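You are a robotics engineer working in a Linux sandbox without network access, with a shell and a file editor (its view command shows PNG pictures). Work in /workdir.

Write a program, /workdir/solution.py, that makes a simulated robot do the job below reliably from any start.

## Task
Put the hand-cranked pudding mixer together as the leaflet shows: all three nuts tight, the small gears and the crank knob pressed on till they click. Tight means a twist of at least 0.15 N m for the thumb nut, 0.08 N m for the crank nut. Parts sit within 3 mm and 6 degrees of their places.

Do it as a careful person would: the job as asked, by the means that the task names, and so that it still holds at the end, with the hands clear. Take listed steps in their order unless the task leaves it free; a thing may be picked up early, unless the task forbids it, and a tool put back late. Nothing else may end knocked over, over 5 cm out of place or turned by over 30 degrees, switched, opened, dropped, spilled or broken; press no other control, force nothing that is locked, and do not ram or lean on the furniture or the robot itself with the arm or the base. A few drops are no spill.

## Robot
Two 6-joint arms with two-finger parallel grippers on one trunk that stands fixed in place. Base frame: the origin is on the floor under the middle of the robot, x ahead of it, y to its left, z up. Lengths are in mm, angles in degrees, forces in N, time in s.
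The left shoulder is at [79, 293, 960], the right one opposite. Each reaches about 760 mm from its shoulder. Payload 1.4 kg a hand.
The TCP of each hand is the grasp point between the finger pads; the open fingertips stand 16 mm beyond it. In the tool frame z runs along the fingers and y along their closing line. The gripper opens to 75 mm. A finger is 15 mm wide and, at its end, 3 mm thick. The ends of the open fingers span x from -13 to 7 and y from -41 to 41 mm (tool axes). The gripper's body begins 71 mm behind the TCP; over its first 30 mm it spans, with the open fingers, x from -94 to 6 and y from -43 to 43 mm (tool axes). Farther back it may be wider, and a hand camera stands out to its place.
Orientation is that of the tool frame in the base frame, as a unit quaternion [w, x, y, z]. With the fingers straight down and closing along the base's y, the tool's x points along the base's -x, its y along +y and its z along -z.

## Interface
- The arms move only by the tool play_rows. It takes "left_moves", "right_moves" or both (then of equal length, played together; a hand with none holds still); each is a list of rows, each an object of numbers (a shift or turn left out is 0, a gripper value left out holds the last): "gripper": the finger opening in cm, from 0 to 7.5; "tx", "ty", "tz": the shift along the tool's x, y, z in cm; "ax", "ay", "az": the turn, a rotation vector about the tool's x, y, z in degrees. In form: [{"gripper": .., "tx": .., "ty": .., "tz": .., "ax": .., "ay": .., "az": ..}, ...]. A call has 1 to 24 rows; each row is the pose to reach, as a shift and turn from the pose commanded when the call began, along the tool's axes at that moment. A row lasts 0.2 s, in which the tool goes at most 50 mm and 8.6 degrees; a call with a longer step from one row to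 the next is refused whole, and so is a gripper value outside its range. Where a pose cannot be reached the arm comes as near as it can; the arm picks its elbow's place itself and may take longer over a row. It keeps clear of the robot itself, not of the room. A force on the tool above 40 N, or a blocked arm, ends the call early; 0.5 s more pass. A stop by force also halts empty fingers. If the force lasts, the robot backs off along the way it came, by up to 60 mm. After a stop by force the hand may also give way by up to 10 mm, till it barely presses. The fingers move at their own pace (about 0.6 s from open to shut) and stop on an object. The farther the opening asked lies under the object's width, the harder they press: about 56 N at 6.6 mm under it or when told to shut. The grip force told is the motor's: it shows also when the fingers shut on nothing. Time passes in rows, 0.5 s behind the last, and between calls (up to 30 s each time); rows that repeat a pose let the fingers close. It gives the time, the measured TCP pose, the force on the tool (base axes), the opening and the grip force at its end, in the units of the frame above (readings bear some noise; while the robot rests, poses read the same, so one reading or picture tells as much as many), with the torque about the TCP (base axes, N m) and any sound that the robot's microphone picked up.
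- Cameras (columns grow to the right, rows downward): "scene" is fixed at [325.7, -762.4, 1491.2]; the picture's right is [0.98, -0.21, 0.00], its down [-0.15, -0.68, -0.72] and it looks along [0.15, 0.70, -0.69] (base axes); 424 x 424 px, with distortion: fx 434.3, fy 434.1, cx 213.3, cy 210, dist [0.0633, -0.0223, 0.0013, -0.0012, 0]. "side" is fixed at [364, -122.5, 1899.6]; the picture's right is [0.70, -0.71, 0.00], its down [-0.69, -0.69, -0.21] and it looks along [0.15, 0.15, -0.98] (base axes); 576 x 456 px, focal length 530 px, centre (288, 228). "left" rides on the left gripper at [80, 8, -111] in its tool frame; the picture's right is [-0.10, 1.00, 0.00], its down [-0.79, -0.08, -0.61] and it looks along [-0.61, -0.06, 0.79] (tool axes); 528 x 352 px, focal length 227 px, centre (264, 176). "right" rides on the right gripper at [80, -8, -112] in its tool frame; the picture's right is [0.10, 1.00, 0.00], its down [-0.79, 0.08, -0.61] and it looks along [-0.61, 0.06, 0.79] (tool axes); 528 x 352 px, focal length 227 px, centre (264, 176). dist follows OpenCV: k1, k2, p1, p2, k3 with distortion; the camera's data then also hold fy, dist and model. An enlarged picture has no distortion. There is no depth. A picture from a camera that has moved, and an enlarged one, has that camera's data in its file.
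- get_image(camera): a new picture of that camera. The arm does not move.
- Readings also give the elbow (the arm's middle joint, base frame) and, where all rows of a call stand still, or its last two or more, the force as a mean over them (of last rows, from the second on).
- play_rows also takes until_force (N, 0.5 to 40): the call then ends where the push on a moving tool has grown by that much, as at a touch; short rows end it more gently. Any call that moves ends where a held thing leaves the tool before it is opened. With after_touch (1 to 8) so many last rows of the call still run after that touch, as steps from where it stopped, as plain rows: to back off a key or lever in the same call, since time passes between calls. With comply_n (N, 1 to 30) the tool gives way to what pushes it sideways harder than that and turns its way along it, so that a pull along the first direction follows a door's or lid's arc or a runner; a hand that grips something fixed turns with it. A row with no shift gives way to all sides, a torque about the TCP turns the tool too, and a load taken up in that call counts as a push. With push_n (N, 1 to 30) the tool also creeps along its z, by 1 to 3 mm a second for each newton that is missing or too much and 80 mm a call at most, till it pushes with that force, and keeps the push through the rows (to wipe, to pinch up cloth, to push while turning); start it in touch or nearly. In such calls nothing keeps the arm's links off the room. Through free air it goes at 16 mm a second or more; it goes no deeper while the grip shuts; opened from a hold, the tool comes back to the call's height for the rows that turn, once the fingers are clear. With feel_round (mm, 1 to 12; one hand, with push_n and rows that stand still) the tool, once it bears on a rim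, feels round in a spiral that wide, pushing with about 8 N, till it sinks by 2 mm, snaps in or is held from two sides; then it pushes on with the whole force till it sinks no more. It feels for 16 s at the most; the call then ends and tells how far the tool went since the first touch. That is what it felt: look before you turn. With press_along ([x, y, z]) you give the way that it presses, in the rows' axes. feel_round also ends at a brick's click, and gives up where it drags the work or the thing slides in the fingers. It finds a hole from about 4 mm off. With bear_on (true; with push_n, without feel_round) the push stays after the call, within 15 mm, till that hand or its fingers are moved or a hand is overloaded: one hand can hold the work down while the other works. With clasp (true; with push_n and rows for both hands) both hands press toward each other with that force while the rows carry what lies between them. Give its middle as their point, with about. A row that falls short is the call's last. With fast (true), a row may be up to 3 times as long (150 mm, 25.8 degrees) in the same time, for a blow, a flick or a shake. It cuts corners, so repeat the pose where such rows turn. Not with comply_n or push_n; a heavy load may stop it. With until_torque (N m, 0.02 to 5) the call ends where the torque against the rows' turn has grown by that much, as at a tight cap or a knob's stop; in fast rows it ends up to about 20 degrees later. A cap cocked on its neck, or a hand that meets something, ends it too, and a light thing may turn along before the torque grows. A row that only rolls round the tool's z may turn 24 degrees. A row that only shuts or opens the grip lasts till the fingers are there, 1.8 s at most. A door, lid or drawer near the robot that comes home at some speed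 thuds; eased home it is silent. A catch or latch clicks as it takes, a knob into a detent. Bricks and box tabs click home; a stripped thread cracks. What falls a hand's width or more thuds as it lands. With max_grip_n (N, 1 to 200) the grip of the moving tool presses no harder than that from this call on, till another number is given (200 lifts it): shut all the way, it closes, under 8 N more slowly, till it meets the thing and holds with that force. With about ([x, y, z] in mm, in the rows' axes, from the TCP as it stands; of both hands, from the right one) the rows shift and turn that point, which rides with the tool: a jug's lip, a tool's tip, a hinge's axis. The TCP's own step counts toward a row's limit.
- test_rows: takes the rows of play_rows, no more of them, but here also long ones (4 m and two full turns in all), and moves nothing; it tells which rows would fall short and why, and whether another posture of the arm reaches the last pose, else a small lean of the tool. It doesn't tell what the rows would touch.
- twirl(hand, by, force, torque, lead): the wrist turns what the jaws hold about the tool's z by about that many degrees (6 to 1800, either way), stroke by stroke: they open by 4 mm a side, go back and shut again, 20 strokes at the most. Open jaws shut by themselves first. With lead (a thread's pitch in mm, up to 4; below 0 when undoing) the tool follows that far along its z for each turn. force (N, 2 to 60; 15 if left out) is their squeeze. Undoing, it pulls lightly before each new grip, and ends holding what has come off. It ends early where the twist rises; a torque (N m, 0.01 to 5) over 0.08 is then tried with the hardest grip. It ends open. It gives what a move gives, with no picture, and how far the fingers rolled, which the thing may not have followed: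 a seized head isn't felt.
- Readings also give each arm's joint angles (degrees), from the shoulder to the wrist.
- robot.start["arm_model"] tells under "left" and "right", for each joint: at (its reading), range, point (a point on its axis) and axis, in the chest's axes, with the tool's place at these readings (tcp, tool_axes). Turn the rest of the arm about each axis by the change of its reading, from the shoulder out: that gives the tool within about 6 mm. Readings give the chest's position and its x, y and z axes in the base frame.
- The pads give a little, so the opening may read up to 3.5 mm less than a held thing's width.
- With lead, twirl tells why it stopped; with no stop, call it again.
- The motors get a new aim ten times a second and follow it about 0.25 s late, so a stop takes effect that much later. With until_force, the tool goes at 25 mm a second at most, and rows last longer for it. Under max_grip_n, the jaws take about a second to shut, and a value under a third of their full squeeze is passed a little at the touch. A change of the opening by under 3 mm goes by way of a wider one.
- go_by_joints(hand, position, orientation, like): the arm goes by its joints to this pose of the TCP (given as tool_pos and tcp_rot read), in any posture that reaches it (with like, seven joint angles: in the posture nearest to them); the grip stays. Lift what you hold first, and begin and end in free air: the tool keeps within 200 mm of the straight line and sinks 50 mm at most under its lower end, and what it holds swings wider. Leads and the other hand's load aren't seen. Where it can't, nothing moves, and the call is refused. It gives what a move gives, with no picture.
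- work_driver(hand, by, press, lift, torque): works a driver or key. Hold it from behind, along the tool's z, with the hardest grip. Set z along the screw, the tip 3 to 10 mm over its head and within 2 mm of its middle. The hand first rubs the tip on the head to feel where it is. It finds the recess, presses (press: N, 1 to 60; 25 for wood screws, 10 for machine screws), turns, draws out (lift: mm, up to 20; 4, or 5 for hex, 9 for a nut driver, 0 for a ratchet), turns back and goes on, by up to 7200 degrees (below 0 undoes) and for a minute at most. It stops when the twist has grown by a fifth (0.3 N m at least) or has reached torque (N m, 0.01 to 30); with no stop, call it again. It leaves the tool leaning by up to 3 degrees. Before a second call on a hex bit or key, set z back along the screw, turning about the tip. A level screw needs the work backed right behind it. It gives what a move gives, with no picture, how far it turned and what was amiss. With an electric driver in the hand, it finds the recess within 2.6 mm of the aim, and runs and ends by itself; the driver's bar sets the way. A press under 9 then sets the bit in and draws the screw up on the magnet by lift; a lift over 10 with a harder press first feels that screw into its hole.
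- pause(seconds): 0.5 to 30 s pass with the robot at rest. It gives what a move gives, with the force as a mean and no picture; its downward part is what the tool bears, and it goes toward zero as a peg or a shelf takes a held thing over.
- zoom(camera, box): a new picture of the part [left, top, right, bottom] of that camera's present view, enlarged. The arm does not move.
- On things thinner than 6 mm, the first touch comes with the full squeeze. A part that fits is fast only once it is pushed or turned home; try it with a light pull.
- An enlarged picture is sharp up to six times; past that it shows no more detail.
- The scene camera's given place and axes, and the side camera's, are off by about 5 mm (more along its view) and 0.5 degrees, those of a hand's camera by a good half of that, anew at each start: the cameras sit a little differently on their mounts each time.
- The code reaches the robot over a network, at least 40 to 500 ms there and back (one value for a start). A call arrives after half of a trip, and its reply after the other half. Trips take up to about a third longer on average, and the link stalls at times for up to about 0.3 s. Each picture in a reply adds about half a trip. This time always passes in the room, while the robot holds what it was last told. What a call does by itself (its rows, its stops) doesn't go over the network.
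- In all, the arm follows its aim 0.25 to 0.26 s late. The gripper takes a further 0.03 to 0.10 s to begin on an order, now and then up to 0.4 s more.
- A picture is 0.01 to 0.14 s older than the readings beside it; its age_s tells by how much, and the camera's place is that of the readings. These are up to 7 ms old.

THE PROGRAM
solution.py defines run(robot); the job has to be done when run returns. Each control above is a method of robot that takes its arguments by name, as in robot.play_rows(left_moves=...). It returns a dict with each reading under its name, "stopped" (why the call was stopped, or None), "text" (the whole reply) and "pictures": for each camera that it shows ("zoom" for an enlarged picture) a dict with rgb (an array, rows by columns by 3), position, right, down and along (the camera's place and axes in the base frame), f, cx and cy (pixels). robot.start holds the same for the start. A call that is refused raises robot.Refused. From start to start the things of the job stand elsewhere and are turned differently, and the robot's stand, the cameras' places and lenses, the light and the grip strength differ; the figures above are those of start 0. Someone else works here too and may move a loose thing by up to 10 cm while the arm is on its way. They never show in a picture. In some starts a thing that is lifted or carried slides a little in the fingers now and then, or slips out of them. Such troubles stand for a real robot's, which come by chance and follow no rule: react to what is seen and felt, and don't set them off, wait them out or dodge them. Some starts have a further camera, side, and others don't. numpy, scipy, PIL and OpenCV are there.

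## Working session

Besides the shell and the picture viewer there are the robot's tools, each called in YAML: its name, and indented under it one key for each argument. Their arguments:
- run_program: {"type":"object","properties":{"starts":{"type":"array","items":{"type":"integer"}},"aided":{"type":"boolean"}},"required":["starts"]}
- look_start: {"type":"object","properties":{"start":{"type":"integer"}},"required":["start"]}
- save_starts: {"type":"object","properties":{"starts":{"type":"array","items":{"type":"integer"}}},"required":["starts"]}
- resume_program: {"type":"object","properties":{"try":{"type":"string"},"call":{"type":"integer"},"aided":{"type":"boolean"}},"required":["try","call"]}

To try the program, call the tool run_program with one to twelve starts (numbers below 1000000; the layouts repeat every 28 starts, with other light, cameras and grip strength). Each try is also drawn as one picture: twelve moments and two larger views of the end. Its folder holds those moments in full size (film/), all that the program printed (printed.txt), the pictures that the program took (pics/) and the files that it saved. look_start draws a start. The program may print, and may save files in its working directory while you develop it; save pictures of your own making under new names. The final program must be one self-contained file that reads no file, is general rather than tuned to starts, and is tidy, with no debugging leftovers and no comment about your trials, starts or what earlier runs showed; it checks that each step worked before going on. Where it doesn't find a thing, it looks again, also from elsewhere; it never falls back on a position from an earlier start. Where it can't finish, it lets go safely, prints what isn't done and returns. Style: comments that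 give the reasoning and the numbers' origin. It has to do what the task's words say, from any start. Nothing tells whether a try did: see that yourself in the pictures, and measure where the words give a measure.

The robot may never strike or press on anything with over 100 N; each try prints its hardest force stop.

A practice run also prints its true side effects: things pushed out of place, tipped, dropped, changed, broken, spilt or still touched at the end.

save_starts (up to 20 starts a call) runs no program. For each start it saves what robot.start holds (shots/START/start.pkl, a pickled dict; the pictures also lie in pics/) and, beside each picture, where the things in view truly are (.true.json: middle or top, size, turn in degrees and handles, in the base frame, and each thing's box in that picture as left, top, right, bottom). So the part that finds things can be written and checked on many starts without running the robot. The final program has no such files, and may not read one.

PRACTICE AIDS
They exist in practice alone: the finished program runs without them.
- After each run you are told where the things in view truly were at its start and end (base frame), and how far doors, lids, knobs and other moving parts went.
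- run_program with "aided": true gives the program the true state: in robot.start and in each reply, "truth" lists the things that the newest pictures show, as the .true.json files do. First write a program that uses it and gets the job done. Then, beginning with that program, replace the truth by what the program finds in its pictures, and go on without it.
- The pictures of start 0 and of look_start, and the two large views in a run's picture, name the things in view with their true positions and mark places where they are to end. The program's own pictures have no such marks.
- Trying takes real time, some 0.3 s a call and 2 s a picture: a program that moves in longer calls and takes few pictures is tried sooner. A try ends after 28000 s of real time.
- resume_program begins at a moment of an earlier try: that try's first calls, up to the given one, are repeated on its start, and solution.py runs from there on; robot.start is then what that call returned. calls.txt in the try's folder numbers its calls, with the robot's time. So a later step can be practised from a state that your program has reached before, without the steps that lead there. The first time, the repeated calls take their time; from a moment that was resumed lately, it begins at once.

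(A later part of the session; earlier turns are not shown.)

```bash
cd /workdir; cat src/70_sight.py
```

```text
# ======================================================================================
# Finding the things
# ======================================================================================

class Lookout:
    """Knows where the things are, by looking at them."""

    def __init__(self, robot):
        self.robot = robot
        self.arms = [Arm(robot, "left"), Arm(robot, "right")]
        self.things, self.bowl = [], None
        self.mounted = []       # the parts that are on the bowl, and go where it goes
        self.middle = None      # where the bowl first stood
        self.table = None       # the corners of the stretch that is known to be table
        self.furthest = 700.0   # the leaflet stands behind this x
        self.last_seen = None   # where the part that went missing was
        self.lost = set()       # the kinds of which that has happened
        self.must_search = True
        self.busy = self.arms[0]        # the arm that is not parked

    def relief(self, but=(), level=TABLE):
        return Relief([thing for thing in self.things if thing not in but], level)

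    def unknown_level(self):
        """What has not been found may stand anywhere, and on a tray: this is how high it reaches."""
        return TABLE + max([kind.height + 8 for kind in self.missing() if kind.handles], default=0)

    def loose(self):
        return [thing for thing in self.things if thing.kind.handles and thing not in self.mounted]

    def go(self, arm, T, opening=None):
        for other in self.arms:
            if other is not arm:
                self.park(other)
        self.busy = arm
        # Loose things may have been moved unseen, so on a long way an empty hand clears them all.
        tallest = max([thing.kind.height + 10 for thing in self.loose()], default=0)
        far = norm((T - arm.T)[:2, 3]) > 50
        least = max(TABLE + tallest * (far and not arm.held), self.unknown_level() + 12)
        arm.follow(way_to(arm, T, self.relief([arm.held]), least, opening), opening)

    def park(self, arm):
        """Out to the side and high up, clear of the other arm and of the cameras' view."""
        T = pose(arm.linkage.base + [150, 190 * arm.side, 30], facing(50 * arm.side))
        if norm(arm.T[:3, 3] - T[:3, 3]) > 60:
            arm.follow(way_to(arm, T, self.relief([arm.held]), self.unknown_level() + 12))

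    def bowl_guesses(self, views):
        """Likely places of the bowl: green patches with its round outline."""
        poses = poses_at(np.arange(250, 850, 6), np.arange(-600, 600, 6), [TABLE], [0])
        scores = np.zeros(len(poses))
        for view in views:
            points, tangents, weights = view.outline(self.bowl.shape, upright([550, 0, TABLE]))
            wall = np.abs(np.hypot(points[:, 0], points[:, 1]) - 84) < 12
            red, green, blue = view.blurred(1.5).transpose(2, 0, 1) + 10
            mint = ((green > 1.08 * red) & (green > blue)).astype(np.float32)
            mint = cv2.GaussianBlur(mint, (0, 0), 40 * view.scale([550, 0, TABLE]))
            share = sample(mint, view.pixels(poses[:, :3, 3] + 55 * UP))
            outline = view.agreement((points[wall], tangents[wall], weights[wall]), poses, 4, 80)
            scores = np.maximum(scores, (outline + 0.5 * share) * view.shows(poses[:, :3, 3] + 55 * UP))
        return [T for T, _ in peaks(poses, scores, 3, 80)]

    def sight_bowl(self, view, yaw_known):
        """Fit the bowl in a view whose direction may be 9 degrees off."""
        shape, fits = self.bowl.shape, []
        yaws = [0] if yaw_known else range(0, 180, 10)
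        swings = np.array([view.T @ pose(R=rot([x, y, 0])) @ inv(view.T)
                           for x in np.arange(-9, 9.1, 0.6) for y in np.arange(-9, 9.1, 0.6)])
        for yaw in yaws:
            T = self.bowl.T @ upright([0, 0, 0], yaw)
            scores = view.agreement(view.outline(shape, T), swings @ T, 2.5)
            fits += [(score, T) for T, score in peaks(swings @ T, scores, 2, 4)]
        fits = [fit([view], shape, T, [20, 20, 20, 4, 4, 6], reach=reach)
                for _, T in sorted(fits, key=lambda pair: -pair[0])[:4] for reach in (4, 9)]
        best = max(fits, key=lambda found: found.score)
        # The rim's two edges are 3.7 mm apart, and a fit can take one for the other.
        tries = [fit([view], shape, shifted(best.T, 3 * way * axis), [20, 20, 20, 4, 4, 6], reach=2)
                 for axis in view.T[:3, :3].T for way in (-1, 1)]
        return max(tries + [best], key=lambda found: found.score)

    def learn_arms(self):
        """Find the bowl, and learn the arms' errors by seeing it from postures that differ a lot."""
        for arm in self.arms:
            self.park(arm)
        fixed = [View(self.robot.get_image(camera=name)["pictures"][name])
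                 for name in ("scene", "side") if name in self.robot.start["pictures"]]
        self.bowl = Thing(BOWL, upright([550, 0, TABLE]))
        guesses, sightings = self.bowl_guesses(fixed), []
        self.bowl.T = guesses.pop(0)
        for arm in sorted(self.arms, key=lambda arm: norm(arm.linkage.base - self.bowl.T[:3, 3])):
            used, pictures, seen = [], [], 0
            while seen < 6:
                middle = self.bowl.T[:3, 3] + 50 * UP
                options = viewpoints(arm, middle, (300, 380), self.relief(level=self.unknown_level()), middle[0] + 100)
                if len(used) > 14 or not options:
                    raise Trouble(f"the {arm.name} hand's camera does not find the bowl")
                if used:
                    T, q, _, _ = max(options, key=lambda o: min(norm((o[1] - q) * [2, 1, 1, 1, 1, 0.5]) for q in used))
                else:
                    T, q, _, _ = min(options, key=lambda o: abs(o[2]) + abs(o[3] - 15))
                used.append(q)
                self.go(arm, T, 75)
                view = arm.picture()
                pictures.append(view)
                found = self.sight_bowl(view, bool(sightings))
                if found.score > 0.45:
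                    close = arm.close_up(apply(found.T, self.bowl.shape.corners), 6)
                    arm.compare_mount()
                    found = fit([close], self.bowl.shape, close.T @ inv(view.T) @ found.T, [10, 10, 10, 3, 3, 3])
                    view = close
                debug("cal", arm.name, q.round(), round(found.score, 2), found.T[:3, 3].round(1))
                if found.score < 0.55:
                    if not sightings and guesses:
                        self.bowl.T, used = guesses.pop(0), []
                    continue
                if not sightings:
                    self.bowl.T = upright([*found.T[:2, 3], TABLE], yaw_of(found.T))
                turn = np.kron(np.eye(2), view.T[:3, :3])
                # Neighbouring edge samples err alike, so a fit is less sure than its sum says.
                covariance = 9 * np.linalg.inv(turn.T @ found.info @ turn + 0.01 * np.eye(6))
                q = arm.linkage.joints(view.told @ inv(arm.told_mount), nearest=True)
                sightings.append((arm, q, inv(view.T) @ found.T, covariance))
                seen += 1
                if seen in (1, 6):
                    arm.find_mount(pictures)
                    debug("mount", gap(arm.mount, arm.told_mount).round(2))
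                self.bowl.T = calibrate(self.arms, sightings, self.bowl.T)
            debug(arm.errors.round(2), self.bowl.T[:3, 3].round(1))
        self.things.append(self.bowl)
        self.middle = self.bowl.T[:3, 3]
        self.furthest = self.middle[0] + 100

    # ---- the table ----

    def on_table(self, point):
        """How far inside the stretch that is known to be table a point lies."""
        return min(*(point[:2] - self.table[0]), *(self.table[1] - point[:2]))

    def missing(self):
        return [kind for kind in (BOWL, TRAY, TUBE) + PARTS
                if sum(thing.kind.part is kind for thing in self.things) < kind.count]

    def lose(self, thing):
        """The thing is not where it was thought to be."""
        self.things = [other for other in self.things if other is not thing]
        self.mounted = [other for other in self.mounted if other is not thing]
        self.last_seen, self.must_search = apply(thing.T, thing.kind.middle), True
        self.lost.add(thing.kind.part)

    def look_from_above(self, point, turn=0.0, distances=(300, 360, 430), arm=None):
        """Bring a hand's camera over a point, turned about so from the arm. Returns the arm, if it can."""
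        arm = arm or reach_of(self.arms, point)[0]
        options = viewpoints(arm, point, distances, self.relief([arm.held], self.unknown_level()), self.furthest)
        if not options:
            return None
        self.go(arm, min(options, key=lambda option: abs(option[2] - turn) + 3 * abs(option[3])
                         + norm((option[0] @ arm.mount)[:3, 3] - point))[0])
        return arm

    def confirm(self, views, guesses):
        """Fit the guessed things in each of the views that show them. Returns their scores: halfway
        between the mean and the best of the views, since something not yet known may hide them in some."""
        fits = [[] for _ in guesses]
        for view in views:
            for thing, found in zip(guesses, fits):
                kind = thing.kind
                outline = apply(thing.T, kind.rim + kind.height / 2 * UP)
                middle = outline.mean(0)
                if unit(view.eye - middle)[2] > 0.45 and view.frames(outline).any() and \
                        view.shows(outline, self.blockers(view, middle)).mean() > (0.6 if kind.extent < 60 else 0.35):
                    radius, swing = max(7.0, kind.extent / 10), 45 if kind.period <= 90 else 12
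                    found.append((self.search(view, thing, radius, swing), view))
        scores = []
        for thing, found in zip(guesses, fits):
            best = max([best for best, _ in found] + [Fit(thing.T)], key=lambda best: best.score)
            scores.append((best.score + sum(best.score for best, _ in found) / (len(found) + 0.2)) / 2)
            large = thing.kind.extent > 60 and scores[-1] > 0.35
            if large:       # one view may show no more of it than a straight edge
                best = fit([view for _, view in found], thing.shape, best.T, [8, 8, 1, 0.3, 0.3, 3], reach=4)
            thing.T = best.T if lean_of(thing.T) > 2.5 else upright([*best.T[:2, 3], thing.T[2, 3]], yaw_of(best.T))
            if large:
                scores[-1] = (scores[-1] + min(weakest_side(views, thing), 0.7)) / 2
        return scores

    def guesses(self, kinds, views, area, count):
        """The likeliest things of those kinds in an area, so many of each, with their scores. Parts stand on the
        table or on a tray, but one that has been dropped may lie on any flat thing, or in the bowl."""
        level = TABLE + (40 if any(kind in self.lost for kind in kinds) else 6)
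        decks = [apply(thing.T, deck) for thing in self.things for deck in thing.shape.decks]
        decks = [deck for deck in decks if deck[:, 2].max() < level]
        charts = [Chart(kind, area, Relief(decks=decks)) for kind in kinds]
        for view in views if charts else ():
            view = view.without([(thing.shape, thing.T) for thing in self.things], decks)
            for chart in charts:
                chart.add(view)
        return [guess for chart in charts for guess in chart.guesses(count)]

    def ranked(self, views, guesses):
        return sorted(zip(self.confirm(views, guesses), guesses), key=lambda pair: -pair[0])

    def recognise(self, views, area, sure):
        """Add the things not yet found that the views show. The large ones go first: they give the
        height at which the small ones stand, and their edges are then no longer taken for others."""
        for kinds, count in (((TRAY,), 14), ((LID, COVER, BRIDGE), 14), (PARTS + (TUBE,), 20)):
            kinds = [kind for kind in self.missing() if kind in kinds and kind not in self.lost]
            for score, thing in self.ranked(views, [thing for _, thing in self.guesses(kinds, views, area, count)]):
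                debug_if(score > 0.35 and not any(overlap(thing, other) for other in self.things), "  seen", thing.kind.name, round(score, 2), thing.T[:3, 3].round(), round(yaw_of(thing.T)), "" if thing.kind in self.missing() else "SPARE")
                wanted = score > sure and thing.kind in self.missing()
                if wanted and not any(overlap(thing, other) for other in self.things):
                    self.things.append(thing)

    def lying_anyhow(self, kinds, views, area, count):
        """Guesses at a lost part in each of those stances, flat or leaning on what is under it; best first."""
        guesses, relief = self.guesses(kinds, views, area, count), self.relief()
        guesses = [(score, thing) for score, thing in guesses if self.on_table(apply(thing.T, thing.kind.middle)) > -5]
        leaning = [(score, propped(thing, relief)) for score, thing in guesses]
        guesses += [(score, thing) for score, thing in leaning if lean_of(thing.T) > 2.5]
        scores = self.confirm(views, [thing for _, thing in guesses])
        return [guesses[k][1] for k in np.argsort([-rough - fine for (rough, _), fine in zip(guesses, scores)])]

    def refit(self, views, thing):
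        """Fit a guessed part freely, however its teeth may be turned. Returns a score and the part's pose."""
        part, T = thing.kind.part, thing.T @ thing.kind.stance
        shape, blockers = Group([(thing.shape, inv(thing.kind.stance))]), self.blockers(views[0], T[:3, 3])
        spins = np.arange(5) * part.period / 5 if 0 < part.period < 180 else [0]
        fits = [fit(views, shape, T, [4, 4, 4, 5, 5, 5], blockers, 3) for T in spun([T], spins)]
        T = max(fits, key=lambda found: found.score).T
        # The views disagree by up to 3 mm. A tray's rim bears out the long sides of a nut on edge, but not its ends.
        return np.mean([fit([view], shape, T, [2, 2, 2, 1, 1, 1], blockers, 3.5).weakest for view in views]), T

    def examine(self, part, point, turns=(-50, 50)):
        """Close looks from several sides tell whether a lost part is near that point, and how it lies."""
        views = []
        for turn in turns:
            arm = self.look_from_above(point, turn, (220, 280, 360))
            views += [arm.close_up([point], max(part.extent, part.height / 2) + 35)] if arm else []
        guesses = self.lying_anyhow(stances(part, True), views, (point[:2, None] + [-35, 35]).ravel(), 2)
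        fits = [self.refit(views, thing) for thing in guesses[:20]]
        score, T = max(fits, key=lambda pair: pair[0], default=(0, None))
        debug("examine", part.name, point.round(), round(score, 2))
        if score < 0.34:
            return False
        thing = as_it_lies(part, T)
        rim = apply(thing.T, thing.kind.rim)
        floor = self.relief().under(rim.mean(0))
        if np.abs(rim[:, 2] - floor).max() < 4:     # within the fit's error, it lies flat
            thing.T = upright([*thing.T[:2, 3], floor], yaw_of(thing.T))
        self.things.append(thing)
        debug("EXAMINED", part.name, round(lean_of(T)), round(score, 2), truth_of(self, thing))
        return True

    def recover(self, part, views, area, examined):
        """Examine the three likeliest places of a lost part; a place gets a second chance from other sides."""
        points = []
        for thing in self.lying_anyhow(stances(part), views, area, 8):
            point = apply(thing.T, thing.kind.middle)
            times = sum(kind is part and norm(point - other) < 25 for kind, other in examined)
            if times < 2 and len(points) < 3 and all(norm(point - other) > 30 for other in points):
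                points.append(point)
                examined.append((part, point))
                if self.examine(part, point, (0, -100, 100) if times else (-50, 50)):
                    return

    def find_missing(self):
        """Look round where a part was last seen, then all over the table, then again from other sides."""
        # The table is 1.2 m wide, with the bowl near its middle; no hand reaches beyond x = 800.
        table = [np.array([x, self.middle[1] + y, TABLE]) for k, y in enumerate((400, 190, -20, -230, -440))
                 for x in (370, 480, 590, 700)[::1 if k % 2 else -1]]
        area = [230, 800, self.middle[1] - 660, self.middle[1] + 640]
        rounds = [([point + [0, aside, 0] for point in table], turn, area, sure)
                  for aside, turn, sure in ((0, 0, 0.5), (90, 50, 0.47), (-70, -50, 0.42))]
        if self.last_seen is not None:
            x, y, _ = self.last_seen
            near = [np.array([x + 75 * k, y, TABLE]) for k in (-1, 0, 1)]
            rounds[:0] = [(near, turn, [x - 170, x + 170, y - 170, y + 170], 0.55) for turn in (0, 50)]
        views, examined = [], []
        for points, turn, area, sure in rounds:
            if not any(kind.handles for kind in self.missing()):
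                break
            for point in points:
                arm = self.look_from_above(point, turn)
                views += [arm.overview()] if arm else []
            self.recognise(views, area, sure)
            for part in self.missing():
                if part in self.lost:
                    self.recover(part, views, area, examined)
            if self.table is None:
                self.table = table_bounds(views, self.things)
        self.last_seen, self.must_search = None, False

    # ---- close looks ----

    def blockers(self, view, point, but=()):
        """The (shape, pose) of the things that may stand between the camera and a point."""
        found, sight = [], (point - view.eye)[:2]
        for thing in self.things:
            if thing not in but and not any(thing is arm.held for arm in self.arms):
                offset = (thing.T[:3, 3] - view.eye)[:2]
                nearest = sight * np.clip(offset @ sight / (sight @ sight), 0, 1)
                if norm(offset - nearest) < np.abs(thing.shape.corners[:, :2]).max() + 70:
                    found.append((thing.shape, thing.T))
        return found

    def search(self, view, thing, radius, swing=12.0, but=()):
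        """The best fit of a standing thing within `radius` mm and `swing` degrees of its pose."""
        x, y, z = thing.T[:3, 3]
        blockers = self.blockers(view, thing.T[:3, 3], [thing, *but])
        extent = np.abs(thing.shape.corners[:, :2]).max()
        swing, step = min(swing, thing.kind.period / 2), max(1.0, radius / 12)
        steps = np.arange(-radius, radius + 0.1, step)
        yaws = np.linspace(-swing, swing, 2 * math.ceil(math.radians(swing) * extent / step / 1.5) + 1)
        T = settled(thing.T)
        poses = poses_at(x + steps, y + steps, [z], yaws) @ pose(R=T[:3, :3])
        scores = view.agreement(view.outline(thing.shape, T, blockers), poses, 0.7 * step)
        spread = [4, 4, *((3, 2, 2) if lean_of(T) > 2.5 else (1.2, 0.4, 0.4)), 6 if thing.kind.period else 0.01]
        fits = [fit([view], thing.shape, T, spread, blockers, reach=1.5 * step) for T, _ in peaks(poses, scores, 2, 3)]
        return max(fits + [Fit(thing.T)], key=lambda found: found.score)

    def look_at(self, arm, thing, radius=7.0):
        """A close look at a standing thing from where the hand is."""
        view = arm.close_up(apply(thing.T, thing.shape.corners), radius + 2)
        found = self.search(view, thing, radius)
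        debug("look", thing.kind.name, round(found.score, 2), gap(found.T, thing.T))
        if found.score > 0.45:
            thing.T = found.T if lean_of(thing.T) > 2.5 else levelled(found.T)
        return found.score > 0.45

    def mixer(self):
        """The bowl with what is firm on it, as one thing."""
        mixer = Thing(BOWL, self.bowl.T)
        mixer.shape = Group([(thing.shape, inv(self.bowl.T) @ thing.T) for thing in self.firm()])
        return mixer

    def firm(self):
        """The beaters wobble, the small gears turn, and so does a nut until it is tight."""
        return [self.bowl] + [thing for thing in self.mounted
                              if thing.tight or thing.kind not in (BEATER, SMALL_GEAR, THUMB_NUT, CRANK_NUT)]

    def shift_mixer(self, T):
        for thing in self.mounted:
            thing.T = T @ inv(self.bowl.T) @ thing.T
        self.bowl.T = T

    def sight_mixer(self, views, searches=(0, 12)):
        """Fit the mixer where it is thought to be (0), or else at its best place within so many mm."""
        mixer, members = self.mixer(), self.firm()
        blockers = self.blockers(views[0], mixer.T[:3, 3], members)
        for radius in searches:
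            # Its foot grips the table alike all round, so it turns by about a degree for each mm that it slides.
            T = self.search(views[0], mixer, radius, min(radius + 3, 90), members).T if radius else mixer.T
            # The bare bowl shows its turn by the ears alone; while they are hidden, the last value stands.
            ears = apply(T, [[x, y, 89] for x in (-124, 124) for y in (-17, 17)])
            shows_turn = views[0].shows(ears, blockers).any() or any(thing.kind is BRIDGE for thing in members)
            level = upright([*T[:2, 3], TABLE], yaw_of(T if shows_turn else mixer.T))
            # It stands level on the table, give or take the arm's own 2 mm and 0.6 degrees. Those are
            # taken five times finer, since neighbouring edge samples err alike and so count too much.
            found = fit(views, mixer.shape, T, [4, 4, 0.4, 0.12, 0.12, 2 if shows_turn else 0.01], blockers, 4, level)
            debug("mixer", radius, round(found.score, 2), gap(found.T, self.bowl.T), found.T[2, 3].round(1), shows_turn)
            if found.score > 0.4 and abs(found.T[2, 3] - TABLE) < 8 and lean_of(found.T) < 3:
                self.shift_mixer(found.T)
                return True
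        return False

    def find_mixer(self):
        """Look at the mixer from above, and search for it if it has moved. Returns the arm that looks."""
        for turn, distance in ((0, 340), (50, 380), (-50, 380), (0, 260)):
            arm = self.look_from_above(self.bowl.T[:3, 3] + 80 * UP, turn, (distance, distance - 50),
                                       self.busy if self.busy.held else None)
            if arm:
                view = arm.close_up(apply(self.bowl.T, self.bowl.shape.corners), 15)
                if self.sight_mixer([view], [12]) or self.sight_mixer([arm.picture()], [120]):
                    return arm
        raise Trouble("the bowl is not to be found")

    def sight_held(self, arm, view):
        """Measure how the part lies in the fingers. It can slide and turn in the plane between them, and
        spin about its handle."""
        tool, shape = view.T @ inv(arm.mount), arm.held.shape
        blockers = [(other, inv(tool) @ T) for other, T in self.blockers(view, tool[:3, 3])]
        blockers.append((finger_shape(arm.opening + 1.6, edges=False), np.eye(4)))
        view, spread = view.moved(arm.mount), [1, 1, 1, 2, 2, 2]
        best = fit([view], shape, arm.hold, spread, blockers)
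        pads, handle = pose([0, 0, 10]), pose(arm.held.kind.handles[arm.grip.handle][0])
        poses = [np.array(spun([arm.hold @ handle], range(-24, 25, 2))) @ inv(handle)]
        for turn in np.arange(-32, 33, 4):
            turned = pads @ pose(R=rot([0, turn, 0])) @ inv(pads) @ arm.hold
            poses.append(poses_at(np.arange(-12, 13, 2), [0], np.arange(-10, 21, 2), [0]) @ turned)
        poses = np.concatenate(poses)
        scores = view.agreement(view.outline(shape, arm.hold, blockers), poses, 1.2)
        for T, _ in peaks(poses, scores, 3, 3):
            slid = fit([view], shape, T, [3, 1, 3, 2, 4, 4], blockers, 3)
            slid = fit([view], shape, slid.T, spread, blockers)
            # A fit can gain by hiding the edges that speak against it, so it must also show as many.
            if slid.score > max(best.score + 0.08, 0.45) and slid.score * slid.seen > best.score * best.seen:
                best = slid
        debug("held", round(best.score, 2), gap(best.T, arm.hold), arm.opening)
        if best.score > 0.4:
            arm.hold = best.T
        return best.score > 0.25
```

```bash
cd /workdir; cat src/27_parts.py src/65_plan.py
```

```text
# ======================================================================================
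# The parts, measured in close pictures (mm). Each stands on z = 0; x is its long axis.
# ======================================================================================

TABLE = 720.0       # height of the table's top; the calibration ties each arm to it
# How far from the mixer's middle the studs, the beaters, the cover's pins and the crank's pin are.
STUD, SOCKET, PIN, THROW = 111.0, 36.0, 65.0, 50.3


def bowl_shape():
    shape = Shape(2.5)
    shape.cone(77.9, 6.4, 95.5, 90, filled=False)
    shape.circle(91.8, 90)
    shape.circle(74.3, 7.2)
    rings = [at_height(ring(radius, 32), z) for radius, z in ((77.9, 6.4), (95.5, 90), (75.8, 7.2), (92.8, 90))]
    for k in range(32):
        shape.solid(np.concatenate([points[[k - 1, k]] for points in rings]))
    shape.prism(ring(76, 32), 0, 7.2, top=0, foot=0, side=0)
    shape.pitch = 1.2
    for way in (-1, 1):
        socket, stud = (way * SOCKET, 0), (way * STUD, 0)
        shape.cone(8.9, 7.2, 8.9, 27.1, socket, foot=0.3)
        shape.circle(5.6, 27.1, socket)
        shape.prism(box(way * 93.6, way * 125.7, -18.8, 18.8), 82.1, 89.3, top=0, foot=0, side=0)
        for z in (82.1, 89.3):
            shape.line([way * 125.7, -17, z], [way * 125.7, 17, z], 0.5)
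            for y in (-18.8, 18.8):
                shape.line([way * 95.6, y, z], [way * 123.7, y, z], 0.5)
        shape.cone(3.8, 89.3, 3.8, 111, stud, top=0, foot=0)
        shape.circle(2.9, 112, stud, 0.5)
    return shape


def small_gear_shape():
    shape = Shape(0.7)
    teeth = cog(12, (10.9, -12), (13.45, -4), (13.45, 4), (10.9, 12))
    shape.prism(teeth, 0, 12, foot=0.3, side=0, filled=False)
    shape.cone(10.9, 0, 10.9, 12, top=0, foot=0, side=0)
    for tooth in teeth.reshape(12, 4, 2):
        shape.prism(tooth, 0, 12, top=0, foot=0, side=0)
        for corner in tooth[1:3]:
            shape.line([*corner, 0], [*corner, 12], 0.2)
    shape.cone(7.8, 12, 7.8, 16.2, top=0.3)
    shape.shoulder(7.8, 17, 0.8)
    return shape


def large_gear_shape():
    shape = Shape(0.9)
    teeth = cog(24, (23, 1.5), (25.5, 5.5), (25.5, 9.5), (23, 13.5))
    shape.prism(teeth, 0, 12, foot=0.3, side=0, filled=False)
    shape.cone(23.7, 0, 23.7, 12, top=0, foot=0, side=0)
    shape.rod([0, 0, 0], 25.4, [0, 0, 12], 25.4)
    shape.cone(10, 12, 10, 24.5, top=0.5, foot=1)
    shape.prism(ring(9.3, 6, start=30), 24.5, 32.7, side=1)
    shape.loop(ring(7.85, 6, start=30), 34)
    shape.circle(4.2, 34, weight=2)
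    return shape


def nut_shape(radius, height, bore):
    shape = Shape(0.6)
    flutes = cog(18, (1.021 * radius, 0), (0.979 * radius, 10))
    shape.prism(flutes, 3, height, foot=0.7, side=0, filled=False)
    for corner in flutes[::2]:
        shape.line([*corner, 3], [*corner, height], 0.15)
    shape.cone(0.99 * radius, 3, 0.99 * radius, height, top=0, foot=0, side=0)
    shape.circle(bore, height, weight=2)
    shape.cone(0.7 * radius, 0, 0.7 * radius, 3, top=0, foot=0, side=0)
    return shape


def knob_shape():
    shape = Shape(0.7)
    shape.cone(9, 0, 9, 15, top=0, foot=1)
    shape.cone(9, 15, 12, 22, top=0.5)
    shape.cone(12, 22, 12, 31.2, top=0, foot=0)
    shape.shoulder(12, 36, 4.8)
    return shape


def beater_shape():
    shape = Shape(1.2)
    shape.cone(4, 0, 4, 88, top=0)
    shape.cone(3, 90, 3, 101.3, top=0, foot=0)
    shape.cone(3, 101.3, 1.5, 104, foot=0)
    for k in range(4):
        bends = [out * heading(45 + 90 * k) + z * UP
                 for out, z in ((4, 23.4), (25.1, 27.9), (28.2, 47.6), (16.2, 65.9), (4, 70.9))]
        for a, b in zip(bends, bends[1:]):
            shape.rod(a, 1.35, b, 1.35, 0.6)
    shape.bulk(np.r_[at_height(ring(29), 26), at_height(ring(29), 50)])
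    shape.bulk(np.r_[at_height(ring(22), 50), at_height(ring(17.5), 66), at_height(ring(5), 70)])
    return shape


def bridge_shape():
    shape = Shape(1.5)
    shape.prism(box(-126, 126, -28, 28), 0, 8)
    shape.pitch = 0.8
    for way in (-1, 1):
        shape.circle(4.3, 8, (way * STUD, 0))
        shape.circle(4.2, 8, (way * SOCKET, 0))
        shape.cone(2.9, 8, 2.9, 20, (way * PIN, 0), top=0.5, foot=0.3, side=0.5)
    shape.cone(4, 8, 4, 42.5, top=0.3, foot=0.3, side=0.6)
    shape.cone(3, 42.5, 3, 53.5, top=0.6, foot=0)
    return shape


def cover_shape():
    shape = Shape(1.2)
    shape.prism(box(-55.6, 55.6, -29.5, 29.5), 0, 23)
    shape.circle(10.8, 23)
    for way in (-1, 1):
        shape.prism(box(way * 55.6, way * 73, -9, 9), 0, 4.6)
        shape.circle(3.75, 4.6, (way * PIN, 0))
    return shape


def crank_shape():
    shape = Shape(0.8)
    shape.cone(14.6, 0, 14.6, 8.5, top=0)
    shape.circle(14.6, 8.5, arc=(32, 328))
    shape.loop(ring(9.65, 6, start=30), 8.5, 1.5)
    shape.prism(box(12.5, 59, -7.5, 7.5), 0, 7.8, top=0, foot=0, side=0)
    for z, weight in ((7.8, 1), (0, 0.5)):
        corners = at_height(box(12.5, 59, -7.5, 7.5), z)
        for a, b in zip(corners, corners[1:]):
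            shape.line(a, b, weight)
    shape.cone(4, 7.8, 4, 21.5, (THROW, 0), top=0)
    shape.circle(3.1, 22.8, (THROW, 0))
    return shape


def lid_shape():
    """Its origin is the middle of its arc, which comes to lie over the middle of the bowl."""
    def segment(radius, y, count):
        angles = np.linspace(math.asin(y / radius), math.pi - math.asin(y / radius), count)
        return np.c_[np.cos(angles), np.sin(angles)] * radius

    shape = Shape(1.5)
    shape.prism(segment(98.2, 30.3, 33), 5.5, 8.1, side=0)
    shape.prism(segment(91, 33.4, 17), 0, 5.5, top=0, side=0)
    shape.pitch = 0.8
    shape.cone(7.8, 8.1, 7.8, 17.3, (0, 60), top=0, foot=1)
    shape.cone(9.8, 17.3, 9.8, 25, (0, 60), top=0, foot=1)
    shape.shoulder(9.8, 27.8, 2.8, (0, 60))
    return shape


def tray_shape():
    def outline(inset):
        return np.concatenate([ring(13 - inset, 16, (x * 124.5, y * 137), 90 * k)[:5]
                               for k, (x, y) in enumerate(((1, 1), (-1, 1), (-1, -1), (1, -1)))])

    shape = Shape(4)
    outer, inner = outline(0), outline(6)
    shape.prism(outer, 0, 11, foot=1, side=0, filled=False)
    shape.loop(inner, 11, 0.5)
    shape.prism(inner, 0, 4, top=0, foot=0, side=0)
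    for k in range(len(outer)):
        shape.bulk(np.r_[at_height(outer[[k - 1, k]], 12), at_height(inner[[k - 1, k]], 12)])
    return shape


def tube_shape():
    shape = Shape()
    shape.cone(9, 0, 9, 20)
    shape.circle(5.4, 20)
    return shape


def foot_shape(bore, collar=0):
    """What shows of a round part only when it has fallen over."""
    shape = Shape(0.6)
    shape.circle(bore, 0, weight=2)
    if collar:
        shape.cone(collar, 0, collar, 3, top=0.5, foot=1, filled=False)
    return shape


def evenly(outline, pitch):
    """Points along a closed outline, at most `pitch` apart."""
    return np.concatenate([np.linspace(a, b, math.ceil(norm(b - a) / pitch), endpoint=False)
                           for a, b in zip(outline, np.roll(outline, -1, 0))])


def underside(corners):
    """A grid of points all over the foot of a convex piece."""
    outline = cv2.convexHull(corners[:, :2].astype(np.float32))
    xs, ys = (np.arange(low + 2, high, 8.0) for low, high in zip(corners.min(0)[:2], corners.max(0)[:2]))
    inside = [(x, y) for x in xs for y in ys if cv2.pointPolygonTest(outline, (x, y), False) > 0]
    return at_height(np.reshape(inside, (-1, 2)), corners[:, 2].min())


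ANY = range(0, 360, 15)
ALONG = (0, 180)


class Kind:
    """A kind of thing, and how it is held.

    period: the turn after which it looks the same (0 if round); spins: those after which it fits
    the same; handles: for each, the lowest point that the fingertips reach on the upright line
    through it, its width, and the hand's headings that fit. All but the first are makeshifts."""

    def __init__(self, name, shape, count=1, period=360, spins=ANY, handles=()):
        self.name, self.shape, self.count, self.period = name, shape, count, period
        self.spins, self.handles = spins, handles
        self.height = shape.corners[:, 2].max()
        self.rim = at_height(evenly(cv2.convexHull(shape.corners[:, :2].astype(np.float32))[:, 0], 12), 0)
        self.points = np.concatenate([shape.corners] + [underside(corners) for corners in shape.hulls])
        self.middle = (self.rim.min(0) + self.rim.max(0)) / 2
        self.extent = lengths(self.rim - self.middle).max()
        self.part, self.lean, self.stance = self, 0, np.eye(4)


BOWL = Kind("bowl", bowl_shape(), period=180)
TRAY = Kind("tray", tray_shape(), 2, 180)
TUBE = Kind("holder tube", tube_shape(), 2, 0)      # these stand fixed on one of the trays
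BEATER = Kind("beater", beater_shape(), 2, 90, ANY, [((0, 0, 77), 8, ANY)])
BRIDGE = Kind("bridge", bridge_shape(), 1, 180, ALONG, [((0, 0, 24), 8, ANY)])
THUMB_NUT = Kind("thumb nut", nut_shape(14, 15, 4.27), 2, 20, ANY, [((0, 0, 3.5), 28, ANY), ((0, 0, 9.2), 28, ANY)])
SMALL_GEAR = Kind("small gear", small_gear_shape(), 2, 30, ANY, [((0, 0, 3), 23, ANY), ((0, 0, 7), 23, ANY)])
LARGE_GEAR = Kind("large gear", large_gear_shape(), 1, 60, range(0, 360, 60), [((0, 0, 15), 20, ANY)])
COVER = Kind("cover", cover_shape(), 1, 180, ALONG,
             [((0, 0, 8), 59, ALONG), ((0, 0, 14), 59, ALONG), ((30, 0, 14), 59, ALONG), ((-30, 0, 14), 59, ALONG)])
CRANK = Kind("crank arm", crank_shape(), 1, 360, ALONG,
             [((0, 0, 2.5), 28.4, (*range(-30, 31, 15), *range(150, 211, 15))),
              ((29, 0, 2), 15, ALONG), ((THROW, 0, 11), 8, ANY)])
CRANK_NUT = Kind("crank nut", nut_shape(12, 13, 3.23), 1, 20, ANY, [((0, 0, 3.5), 24, ANY), ((0, 0, 9.2), 24, ANY)])
KNOB = Kind("crank knob", knob_shape(), 1, 0, ANY, [((0, 0, 19), 24, ANY)])
LID = Kind("splash lid", lid_shape(), 2, 360, (0,), [((0, 60, 13), 20, ANY)])
PARTS = (BEATER, BRIDGE, THUMB_NUT, SMALL_GEAR, LARGE_GEAR, COVER, CRANK, CRANK_NUT, KNOB, LID)


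# For the parts that can turn over (the flat ones don't): the height and the width at which the fingers then
# take them, what shows of their foot, the leans at which they come to rest, which are those of the faces of
# their convex hull, and the leans from which they fall on their feet.
FALLS = {BEATER: (82, 8, None, (84, 108), (0,)),
         THUMB_NUT: (9, 28, foot_shape(4.27, 9.8), (90, 180), (10, 25, 38)),
         CRANK_NUT: (8, 24, foot_shape(3.23, 8.4), (90, 180), (10, 25, 38)),
         SMALL_GEAR: (6, 23, foot_shape(3.1), (90, 180), (10, 25, 38)),
         LARGE_GEAR: (6, 49.5, foot_shape(4.2), (90, 128, 180), (10, 25, 40, 50)),
         KNOB: (26, 24, foot_shape(4.1), (82, 180), (0, 10)),
         CRANK: (4, 28.4, None, (90, 108, 167), (10, 25, 38, 72, 78))}


class Fallen(Kind):
    """A part that lies on its side or on its head: turned by `spin` about its own z, and then leaning over
    by `lean` degrees about y. The fingers take it along y, and may let go at one of the leans `release`."""

    def __init__(self, part, lean, spin=0):
        height, width, foot, rests, feet = FALLS[part]
        R, waist = rot([0, lean, 0]) @ rot([0, 0, spin]), height * UP
        if part is CRANK and abs(R[1, 0]) > 0.65:       # its arm is in the way at the hub, so the pin serves
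            waist, width, feet = np.array([THROW, 0, 17.5]), 8, feet[:3]
        lowest = (part.shape.edges(1000 * R[1])[0] @ R[2]).min()
        stance = pose(-(R @ waist) * [1, 1, 0] - lowest * UP, R)
        # A hand can tip by some 100 degrees over the table, so a part on its head is first laid on its side.
        self.release = [angle for angle in (*feet, rests[0], rests[0] + 10) if 25 < lean - angle < 110]
        shape = Group([(shape, stance) for shape in (part.shape, foot) if shape])
        # The fingertips reach 5 mm past the waist, so that the part can't be squeezed out.
        handle = max(apply(stance, waist)[2] - 5, 2.5) * UP
        if lean == 180:
            super().__init__(part.name, shape, 0, part.period, ANY, [(handle, width, ANY)])
        else:
            super().__init__(part.name, shape, 0, 360, (0,), [(handle, width, ALONG)])
        self.part, self.lean, self.stance = part, lean, stance


@functools.lru_cache(None)
def stances(part, propped=False):
    """The ways in which a part comes to rest by itself or, if asked, also against something."""
    if part not in FALLS:
        return (part,)
    leans = FALLS[part][3]
    if part is CRANK:
        return part, *(Fallen(part, lean, spin) for lean in leans for spin in ((83, -83) if lean < 135 else (180,)))
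    between = [lean for lean in (30, 60, 120, 150) if propped and min(abs(lean - other) for other in leans) > 12]
    return part, *(Fallen(part, lean) for lean in (*between, *leans))


class Thing:
    def __init__(self, kind, T):
        self.kind, self.shape, self.T = kind, kind.shape, T
        self.tight = self.moved = False


def as_it_lies(part, T):
    """The thing for a part at pose T, whichever way up that is."""
    kind = part
    if part in FALLS and lean_of(T) > 40:
        kind = stances(part)[-1]
        if lean_of(T) < 160:
            kind = Fallen(part, *Rotation.from_matrix(T[:3, :3]).as_euler("ZYZ", degrees=True)[1:])
    return Thing(kind, T @ inv(kind.stance))


# ======================================================================================
# Planning: which hand takes a part how, so that it can also put it where it belongs
# ======================================================================================

class Grip:
    """A way to hold a part. hold: its pose in the tool's frame; gape: the opening next to it."""

    def __init__(self, kind, handle, turn, tilt, spare=14.0):
        point, self.width, _ = kind.handles[handle]
        self.kind, self.handle, self.tilt, self.gape = kind, handle, tilt, min(self.width + spare, 75.0)
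        self.cost = abs(tilt) / 12 + 2.5 * (handle > 0) + 2 * (spare < 14)
        # A fingertip is a wedge whose end spans x = -4 to 6 at z = 15 to 16. The handle's upright
        # line leaves by that end, and one of these corners is the lowest point.
        R = facing(turn, tilt)
        tip = np.array([1 + 2.5 * math.sin(math.radians(tilt)), 0, 15])
        drop = -((np.array([[5.8, 0, 16], [-3, 0, 16]]) - tip) @ R[2]).min()
        self.hold = inv(pose(point + drop * UP - R @ tip, R))
        # How high over its grip the hand waits: clear of a low part, and round a tall one's tip.
        self.rise = min(kind.height - point[2] + 14, 30.0)

    def holds(self, opening):
        """Whether the fingers have shut on the handle and nothing else. Their pads give by 0.5 to 3.5 mm,
        and a tray's rim would add 3 mm."""
        return self.width - 4.5 < opening < self.width + 0.3


@functools.lru_cache(None)
def grips_of(kind, makeshift):
    """The grips in which the hand is clear of the part itself and of the table. The more it is
    tilted, the farther it reaches, and the lower its camera hangs."""
    tilts = (0, 10, 20, 30, 38, 45, 50, 53, 56, 60, 65, 70)
    tilts += (-10, -20, -30, -35, -40, -45) if kind.lean else (-12, -24) if makeshift else ()
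    if makeshift:
        grips = [Grip(kind, handle, turn + more, tilt, 7.0) for handle, (_, _, turns) in enumerate(kind.handles)
                 for turn in turns for more in ((0, 7.5) if turns is ANY else (0,)) for tilt in tilts]
    else:
        grips = [Grip(kind, 0, turn, tilt) for turn in kind.handles[0][2] for tilt in tilts]
    thing = Thing(kind, upright([500, 0, TABLE]))
    relief = Relief([thing])
    return [grip for grip in grips
            if relief.room(apply(thing.T @ inv(grip.hold), hand_points(round(grip.width + 16), 1)), 0) > 1]


def hover_over(arm, T, rise):
    """Where the hand waits and looks before it goes to pose T round a part: `rise` mm higher,
    and drawn back along the fingers if it must be."""
    for back in (0.0, 0.5, 1.0):
        way = (1 - back) * UP - back * T[:3, 2]
        hover = shifted(T, rise * way / way[2])
        if arm.joints_for(shifted(hover, 6 * UP)) is not None:
            return hover
    return None


def strain(arm, T, opening, relief):
    """How awkward a pose of the hand is: 0 if not at all, None if it is out of the question."""
    q = arm.joints_for(T, spare=2.5)
    if q is None or not -80 < q[0] * arm.side < 85:
        return None
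    hand = hand_points(round(opening), arm.side)
    points, tips = apply(T, hand), hand[:, 2] > -25
    if relief.room(points[tips], 0) < 1 or relief.room(points[~tips], 6) < 3 or in_own_way(arm, points):
        return None
    cramped = sum(relief.room(points[tips], beside) < 1 or relief.room(points[~tips], 2 * beside + 4) < 7
                  for beside in (2, 4, 8))
    return 1.2 * cramped + max(0, 12 - arm.linkage.spare(q)) / 4 + abs(q[5]) / 200


def pinches(T, grip, relief):
    """Whether fingers that shut at pose T would catch something else with the part, such as a tray's rim.
    They are followed 4 mm into the part, since that thing may be nearer than it was seen to be."""
    hand = np.concatenate([hand_points(round(grip.width) + more, 1) for more in (-8, 0, 8)])
    return relief.room(apply(T, hand[hand[:, 2] > -25]), 0) < 1


def is_trapped(arm, T, grip, relief):
    """Whether the hand at pose T can't rise straight up far enough to be clear of the things round it."""
    points = apply(T, np.r_[hand_points(round(grip.width), arm.side), apply(grip.hold, grip.kind.rim)])
    return arm.joints_for(shifted(T, max(MARGIN - relief.room(points, 30), 0) * UP)) is None


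def hidden_share(arm, T, grip, relief):
    """The share of the part that other things hide from the camera of a hand at pose T."""
    rim, handle = grip.kind.rim, np.array(grip.kind.handles[grip.handle][0])
    points = apply(T @ grip.hold, np.r_[rim, (rim + handle * [1, 1, 0]) / 2] + (handle[2] + 3) * UP)
    sights = points + (apply(T, arm.mount[:3, 3]) - points) * np.linspace(0.1, 0.9, 33)[:, None, None]
    return float((sights[..., 2] < relief.under(sights)).any(0).mean())


class Move:
    """An arm takes a part in a grip and brings it to the pose `goal`."""

    def __init__(self, cost, arm, grip, goal=None):
        self.cost, self.arm, self.grip, self.goal = cost, arm, grip, goal


def takings(arms, kind, T, relief, makeshift=False):
    """The ways to take a part that stands at T, best first; the relief is that of all else."""
    found = []
    for arm in arms:
        for grip in grips_of(kind, makeshift):
            tool = T @ inv(grip.hold)
            cost = strain(arm, tool, grip.gape, relief)
            if cost is not None and not pinches(tool, grip, relief):
                hover = hover_over(arm, tool, grip.rise)
                waiting = None if hover is None else strain(arm, hover, grip.gape, relief)
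                if waiting is not None:
                    cost = max(cost, waiting) + 5 * is_trapped(arm, tool, grip, relief)
                    cost += 6 * hidden_share(arm, tool, grip, relief)
                    found.append(Move(cost + grip.cost, arm, grip))
    return sorted(found, key=lambda move: move.cost)


def bringing(takes, goals, rise, relief):
    """The best of those ways that also brings the part down on one of the goals from `rise` mm above."""
    best, tried = None, set()
    for take in takes:
        if best and best.cost <= take.cost:
            break
        if take.grip.kind.spins is ANY:       # then all headings of the hand come to the same
            if (take.arm, take.grip.tilt) in tried:
                continue
            tried.add((take.arm, take.grip.tilt))
        for goal in goals:
            tool = goal @ inv(take.grip.hold)
            cost = strain(take.arm, tool, take.grip.gape, relief)
            above = None if cost is None else take.arm.joints_for(shifted(tool, rise * UP))
            if above is not None:
                # A part may come to lie 2 degrees askew in the fingers, which takes 8 mm more reach.
                cost += take.cost + max(0, 10 - take.arm.linkage.spare(above)) / 1.5
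                cost += 8 * hidden_share(take.arm, tool, take.grip, relief)
                if not best or cost < best.cost:
                    best = Move(cost, take.arm, take.grip, goal)
    return best


@functools.lru_cache(None)
def tippings(grip):
    """The poses, on the floor at the origin, to which a hand in that grip can tip a fallen part and let
    it go, each with how awkward it is; best first."""
    kind, found = grip.kind, []
    for lean in kind.release:
        for way in (1, -1):
            T = pose(R=facing(0, grip.tilt + way * (kind.lean - lean))) @ grip.hold
            T = shifted(T, -apply(T, kind.shape.corners)[:, 2].min() * UP)
            hand = hand_points(round(grip.gape), 1)
            heights = apply(T @ inv(grip.hold), hand)[:, 2]
            if abs(lean_of(T @ kind.stance) - lean) < 2 and heights.min() > 1 and heights[hand[:, 2] < -25].min() > 7:
                found.append(((lean - kind.release[0]) / 12, T))
    return found


def spun(seats, spins):
    return [seat @ upright([0, 0, 0], spin) for seat in seats for spin in spins]


def turn_left(goals, T):
    """How awkward the turn from pose T to the nearest of the goals is."""
    return min(abs(wrap(yaw_of(T) - yaw_of(goal))) for goal in goals) / 30


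def reach_of(arms, point):
    """The arm that is nearest to a point, and its distance as seen from above."""
    return min(((norm((point - arm.linkage.base)[:2]), arm) for arm in arms), key=lambda pair: pair[0])[::-1]


def rim_grips():
    """Poses of the tool, in the bowl's frame, with a finger on either side of its wall.

    The wall leans out by 12 degrees, and its middle is at radius 90 where the fingertips come."""
    wall = pose([90, 0, 73], rot([0, 11.9, 0]))
    return [upright([0, 0, 0], round_by) @ wall @ pose(R=facing(flip, tilt)) @ pose([-1, 0, -15])
            for round_by in range(0, 360, 15) if 40 < round_by % 180 < 140 for flip in (90, -90) for tilt in (0, 15)]


def slide_poses(A, B):
    step = gap(B, A)
    count = math.ceil(max(norm(step[:3]) / 15, abs(step[5]) / 7, 1))
    return [nudged(A, step * k / count) for k in range(count + 1)]


def footprint(T):
    """Outline of the room that the mixer needs at pose T, for a hand to get at what stands next to it."""
    points = np.concatenate([ring(118)] + [ring(48, at=(way * STUD, 0)) for way in (-1, 1)])
    return apply(T, at_height(points, 0))[:, :2]


def swept_by(poses, things):
    """Those of the things that the bowl would touch, or come to stand too near to, on its slide.
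    Low things only meet its foot, and not if it moves away from them."""
    middles = np.array([T[:2, 3] for T in poses])
    ears = np.array([apply(T, [way * STUD, 0, 0])[:2] for T in poses for way in (-1, 1)])
    found = []
    for thing in things:
        points = apply(thing.T, thing.kind.rim)[:, None, :2]
        from_middle, from_ears = (lengths(points - these).min(0) for these in (middles, ears))
        near = from_middle[1:].min() < min(97 if thing.kind.handles else 88, from_middle[0])
        if thing.kind.handles:
            near |= from_middle[-1] < 112 or from_ears[-2:].min() < 42
            near |= thing.kind.height > 60 and (from_middle.min() < 108 or from_ears.min() < 38)
        if near:
            found.append(thing)
    return found
```

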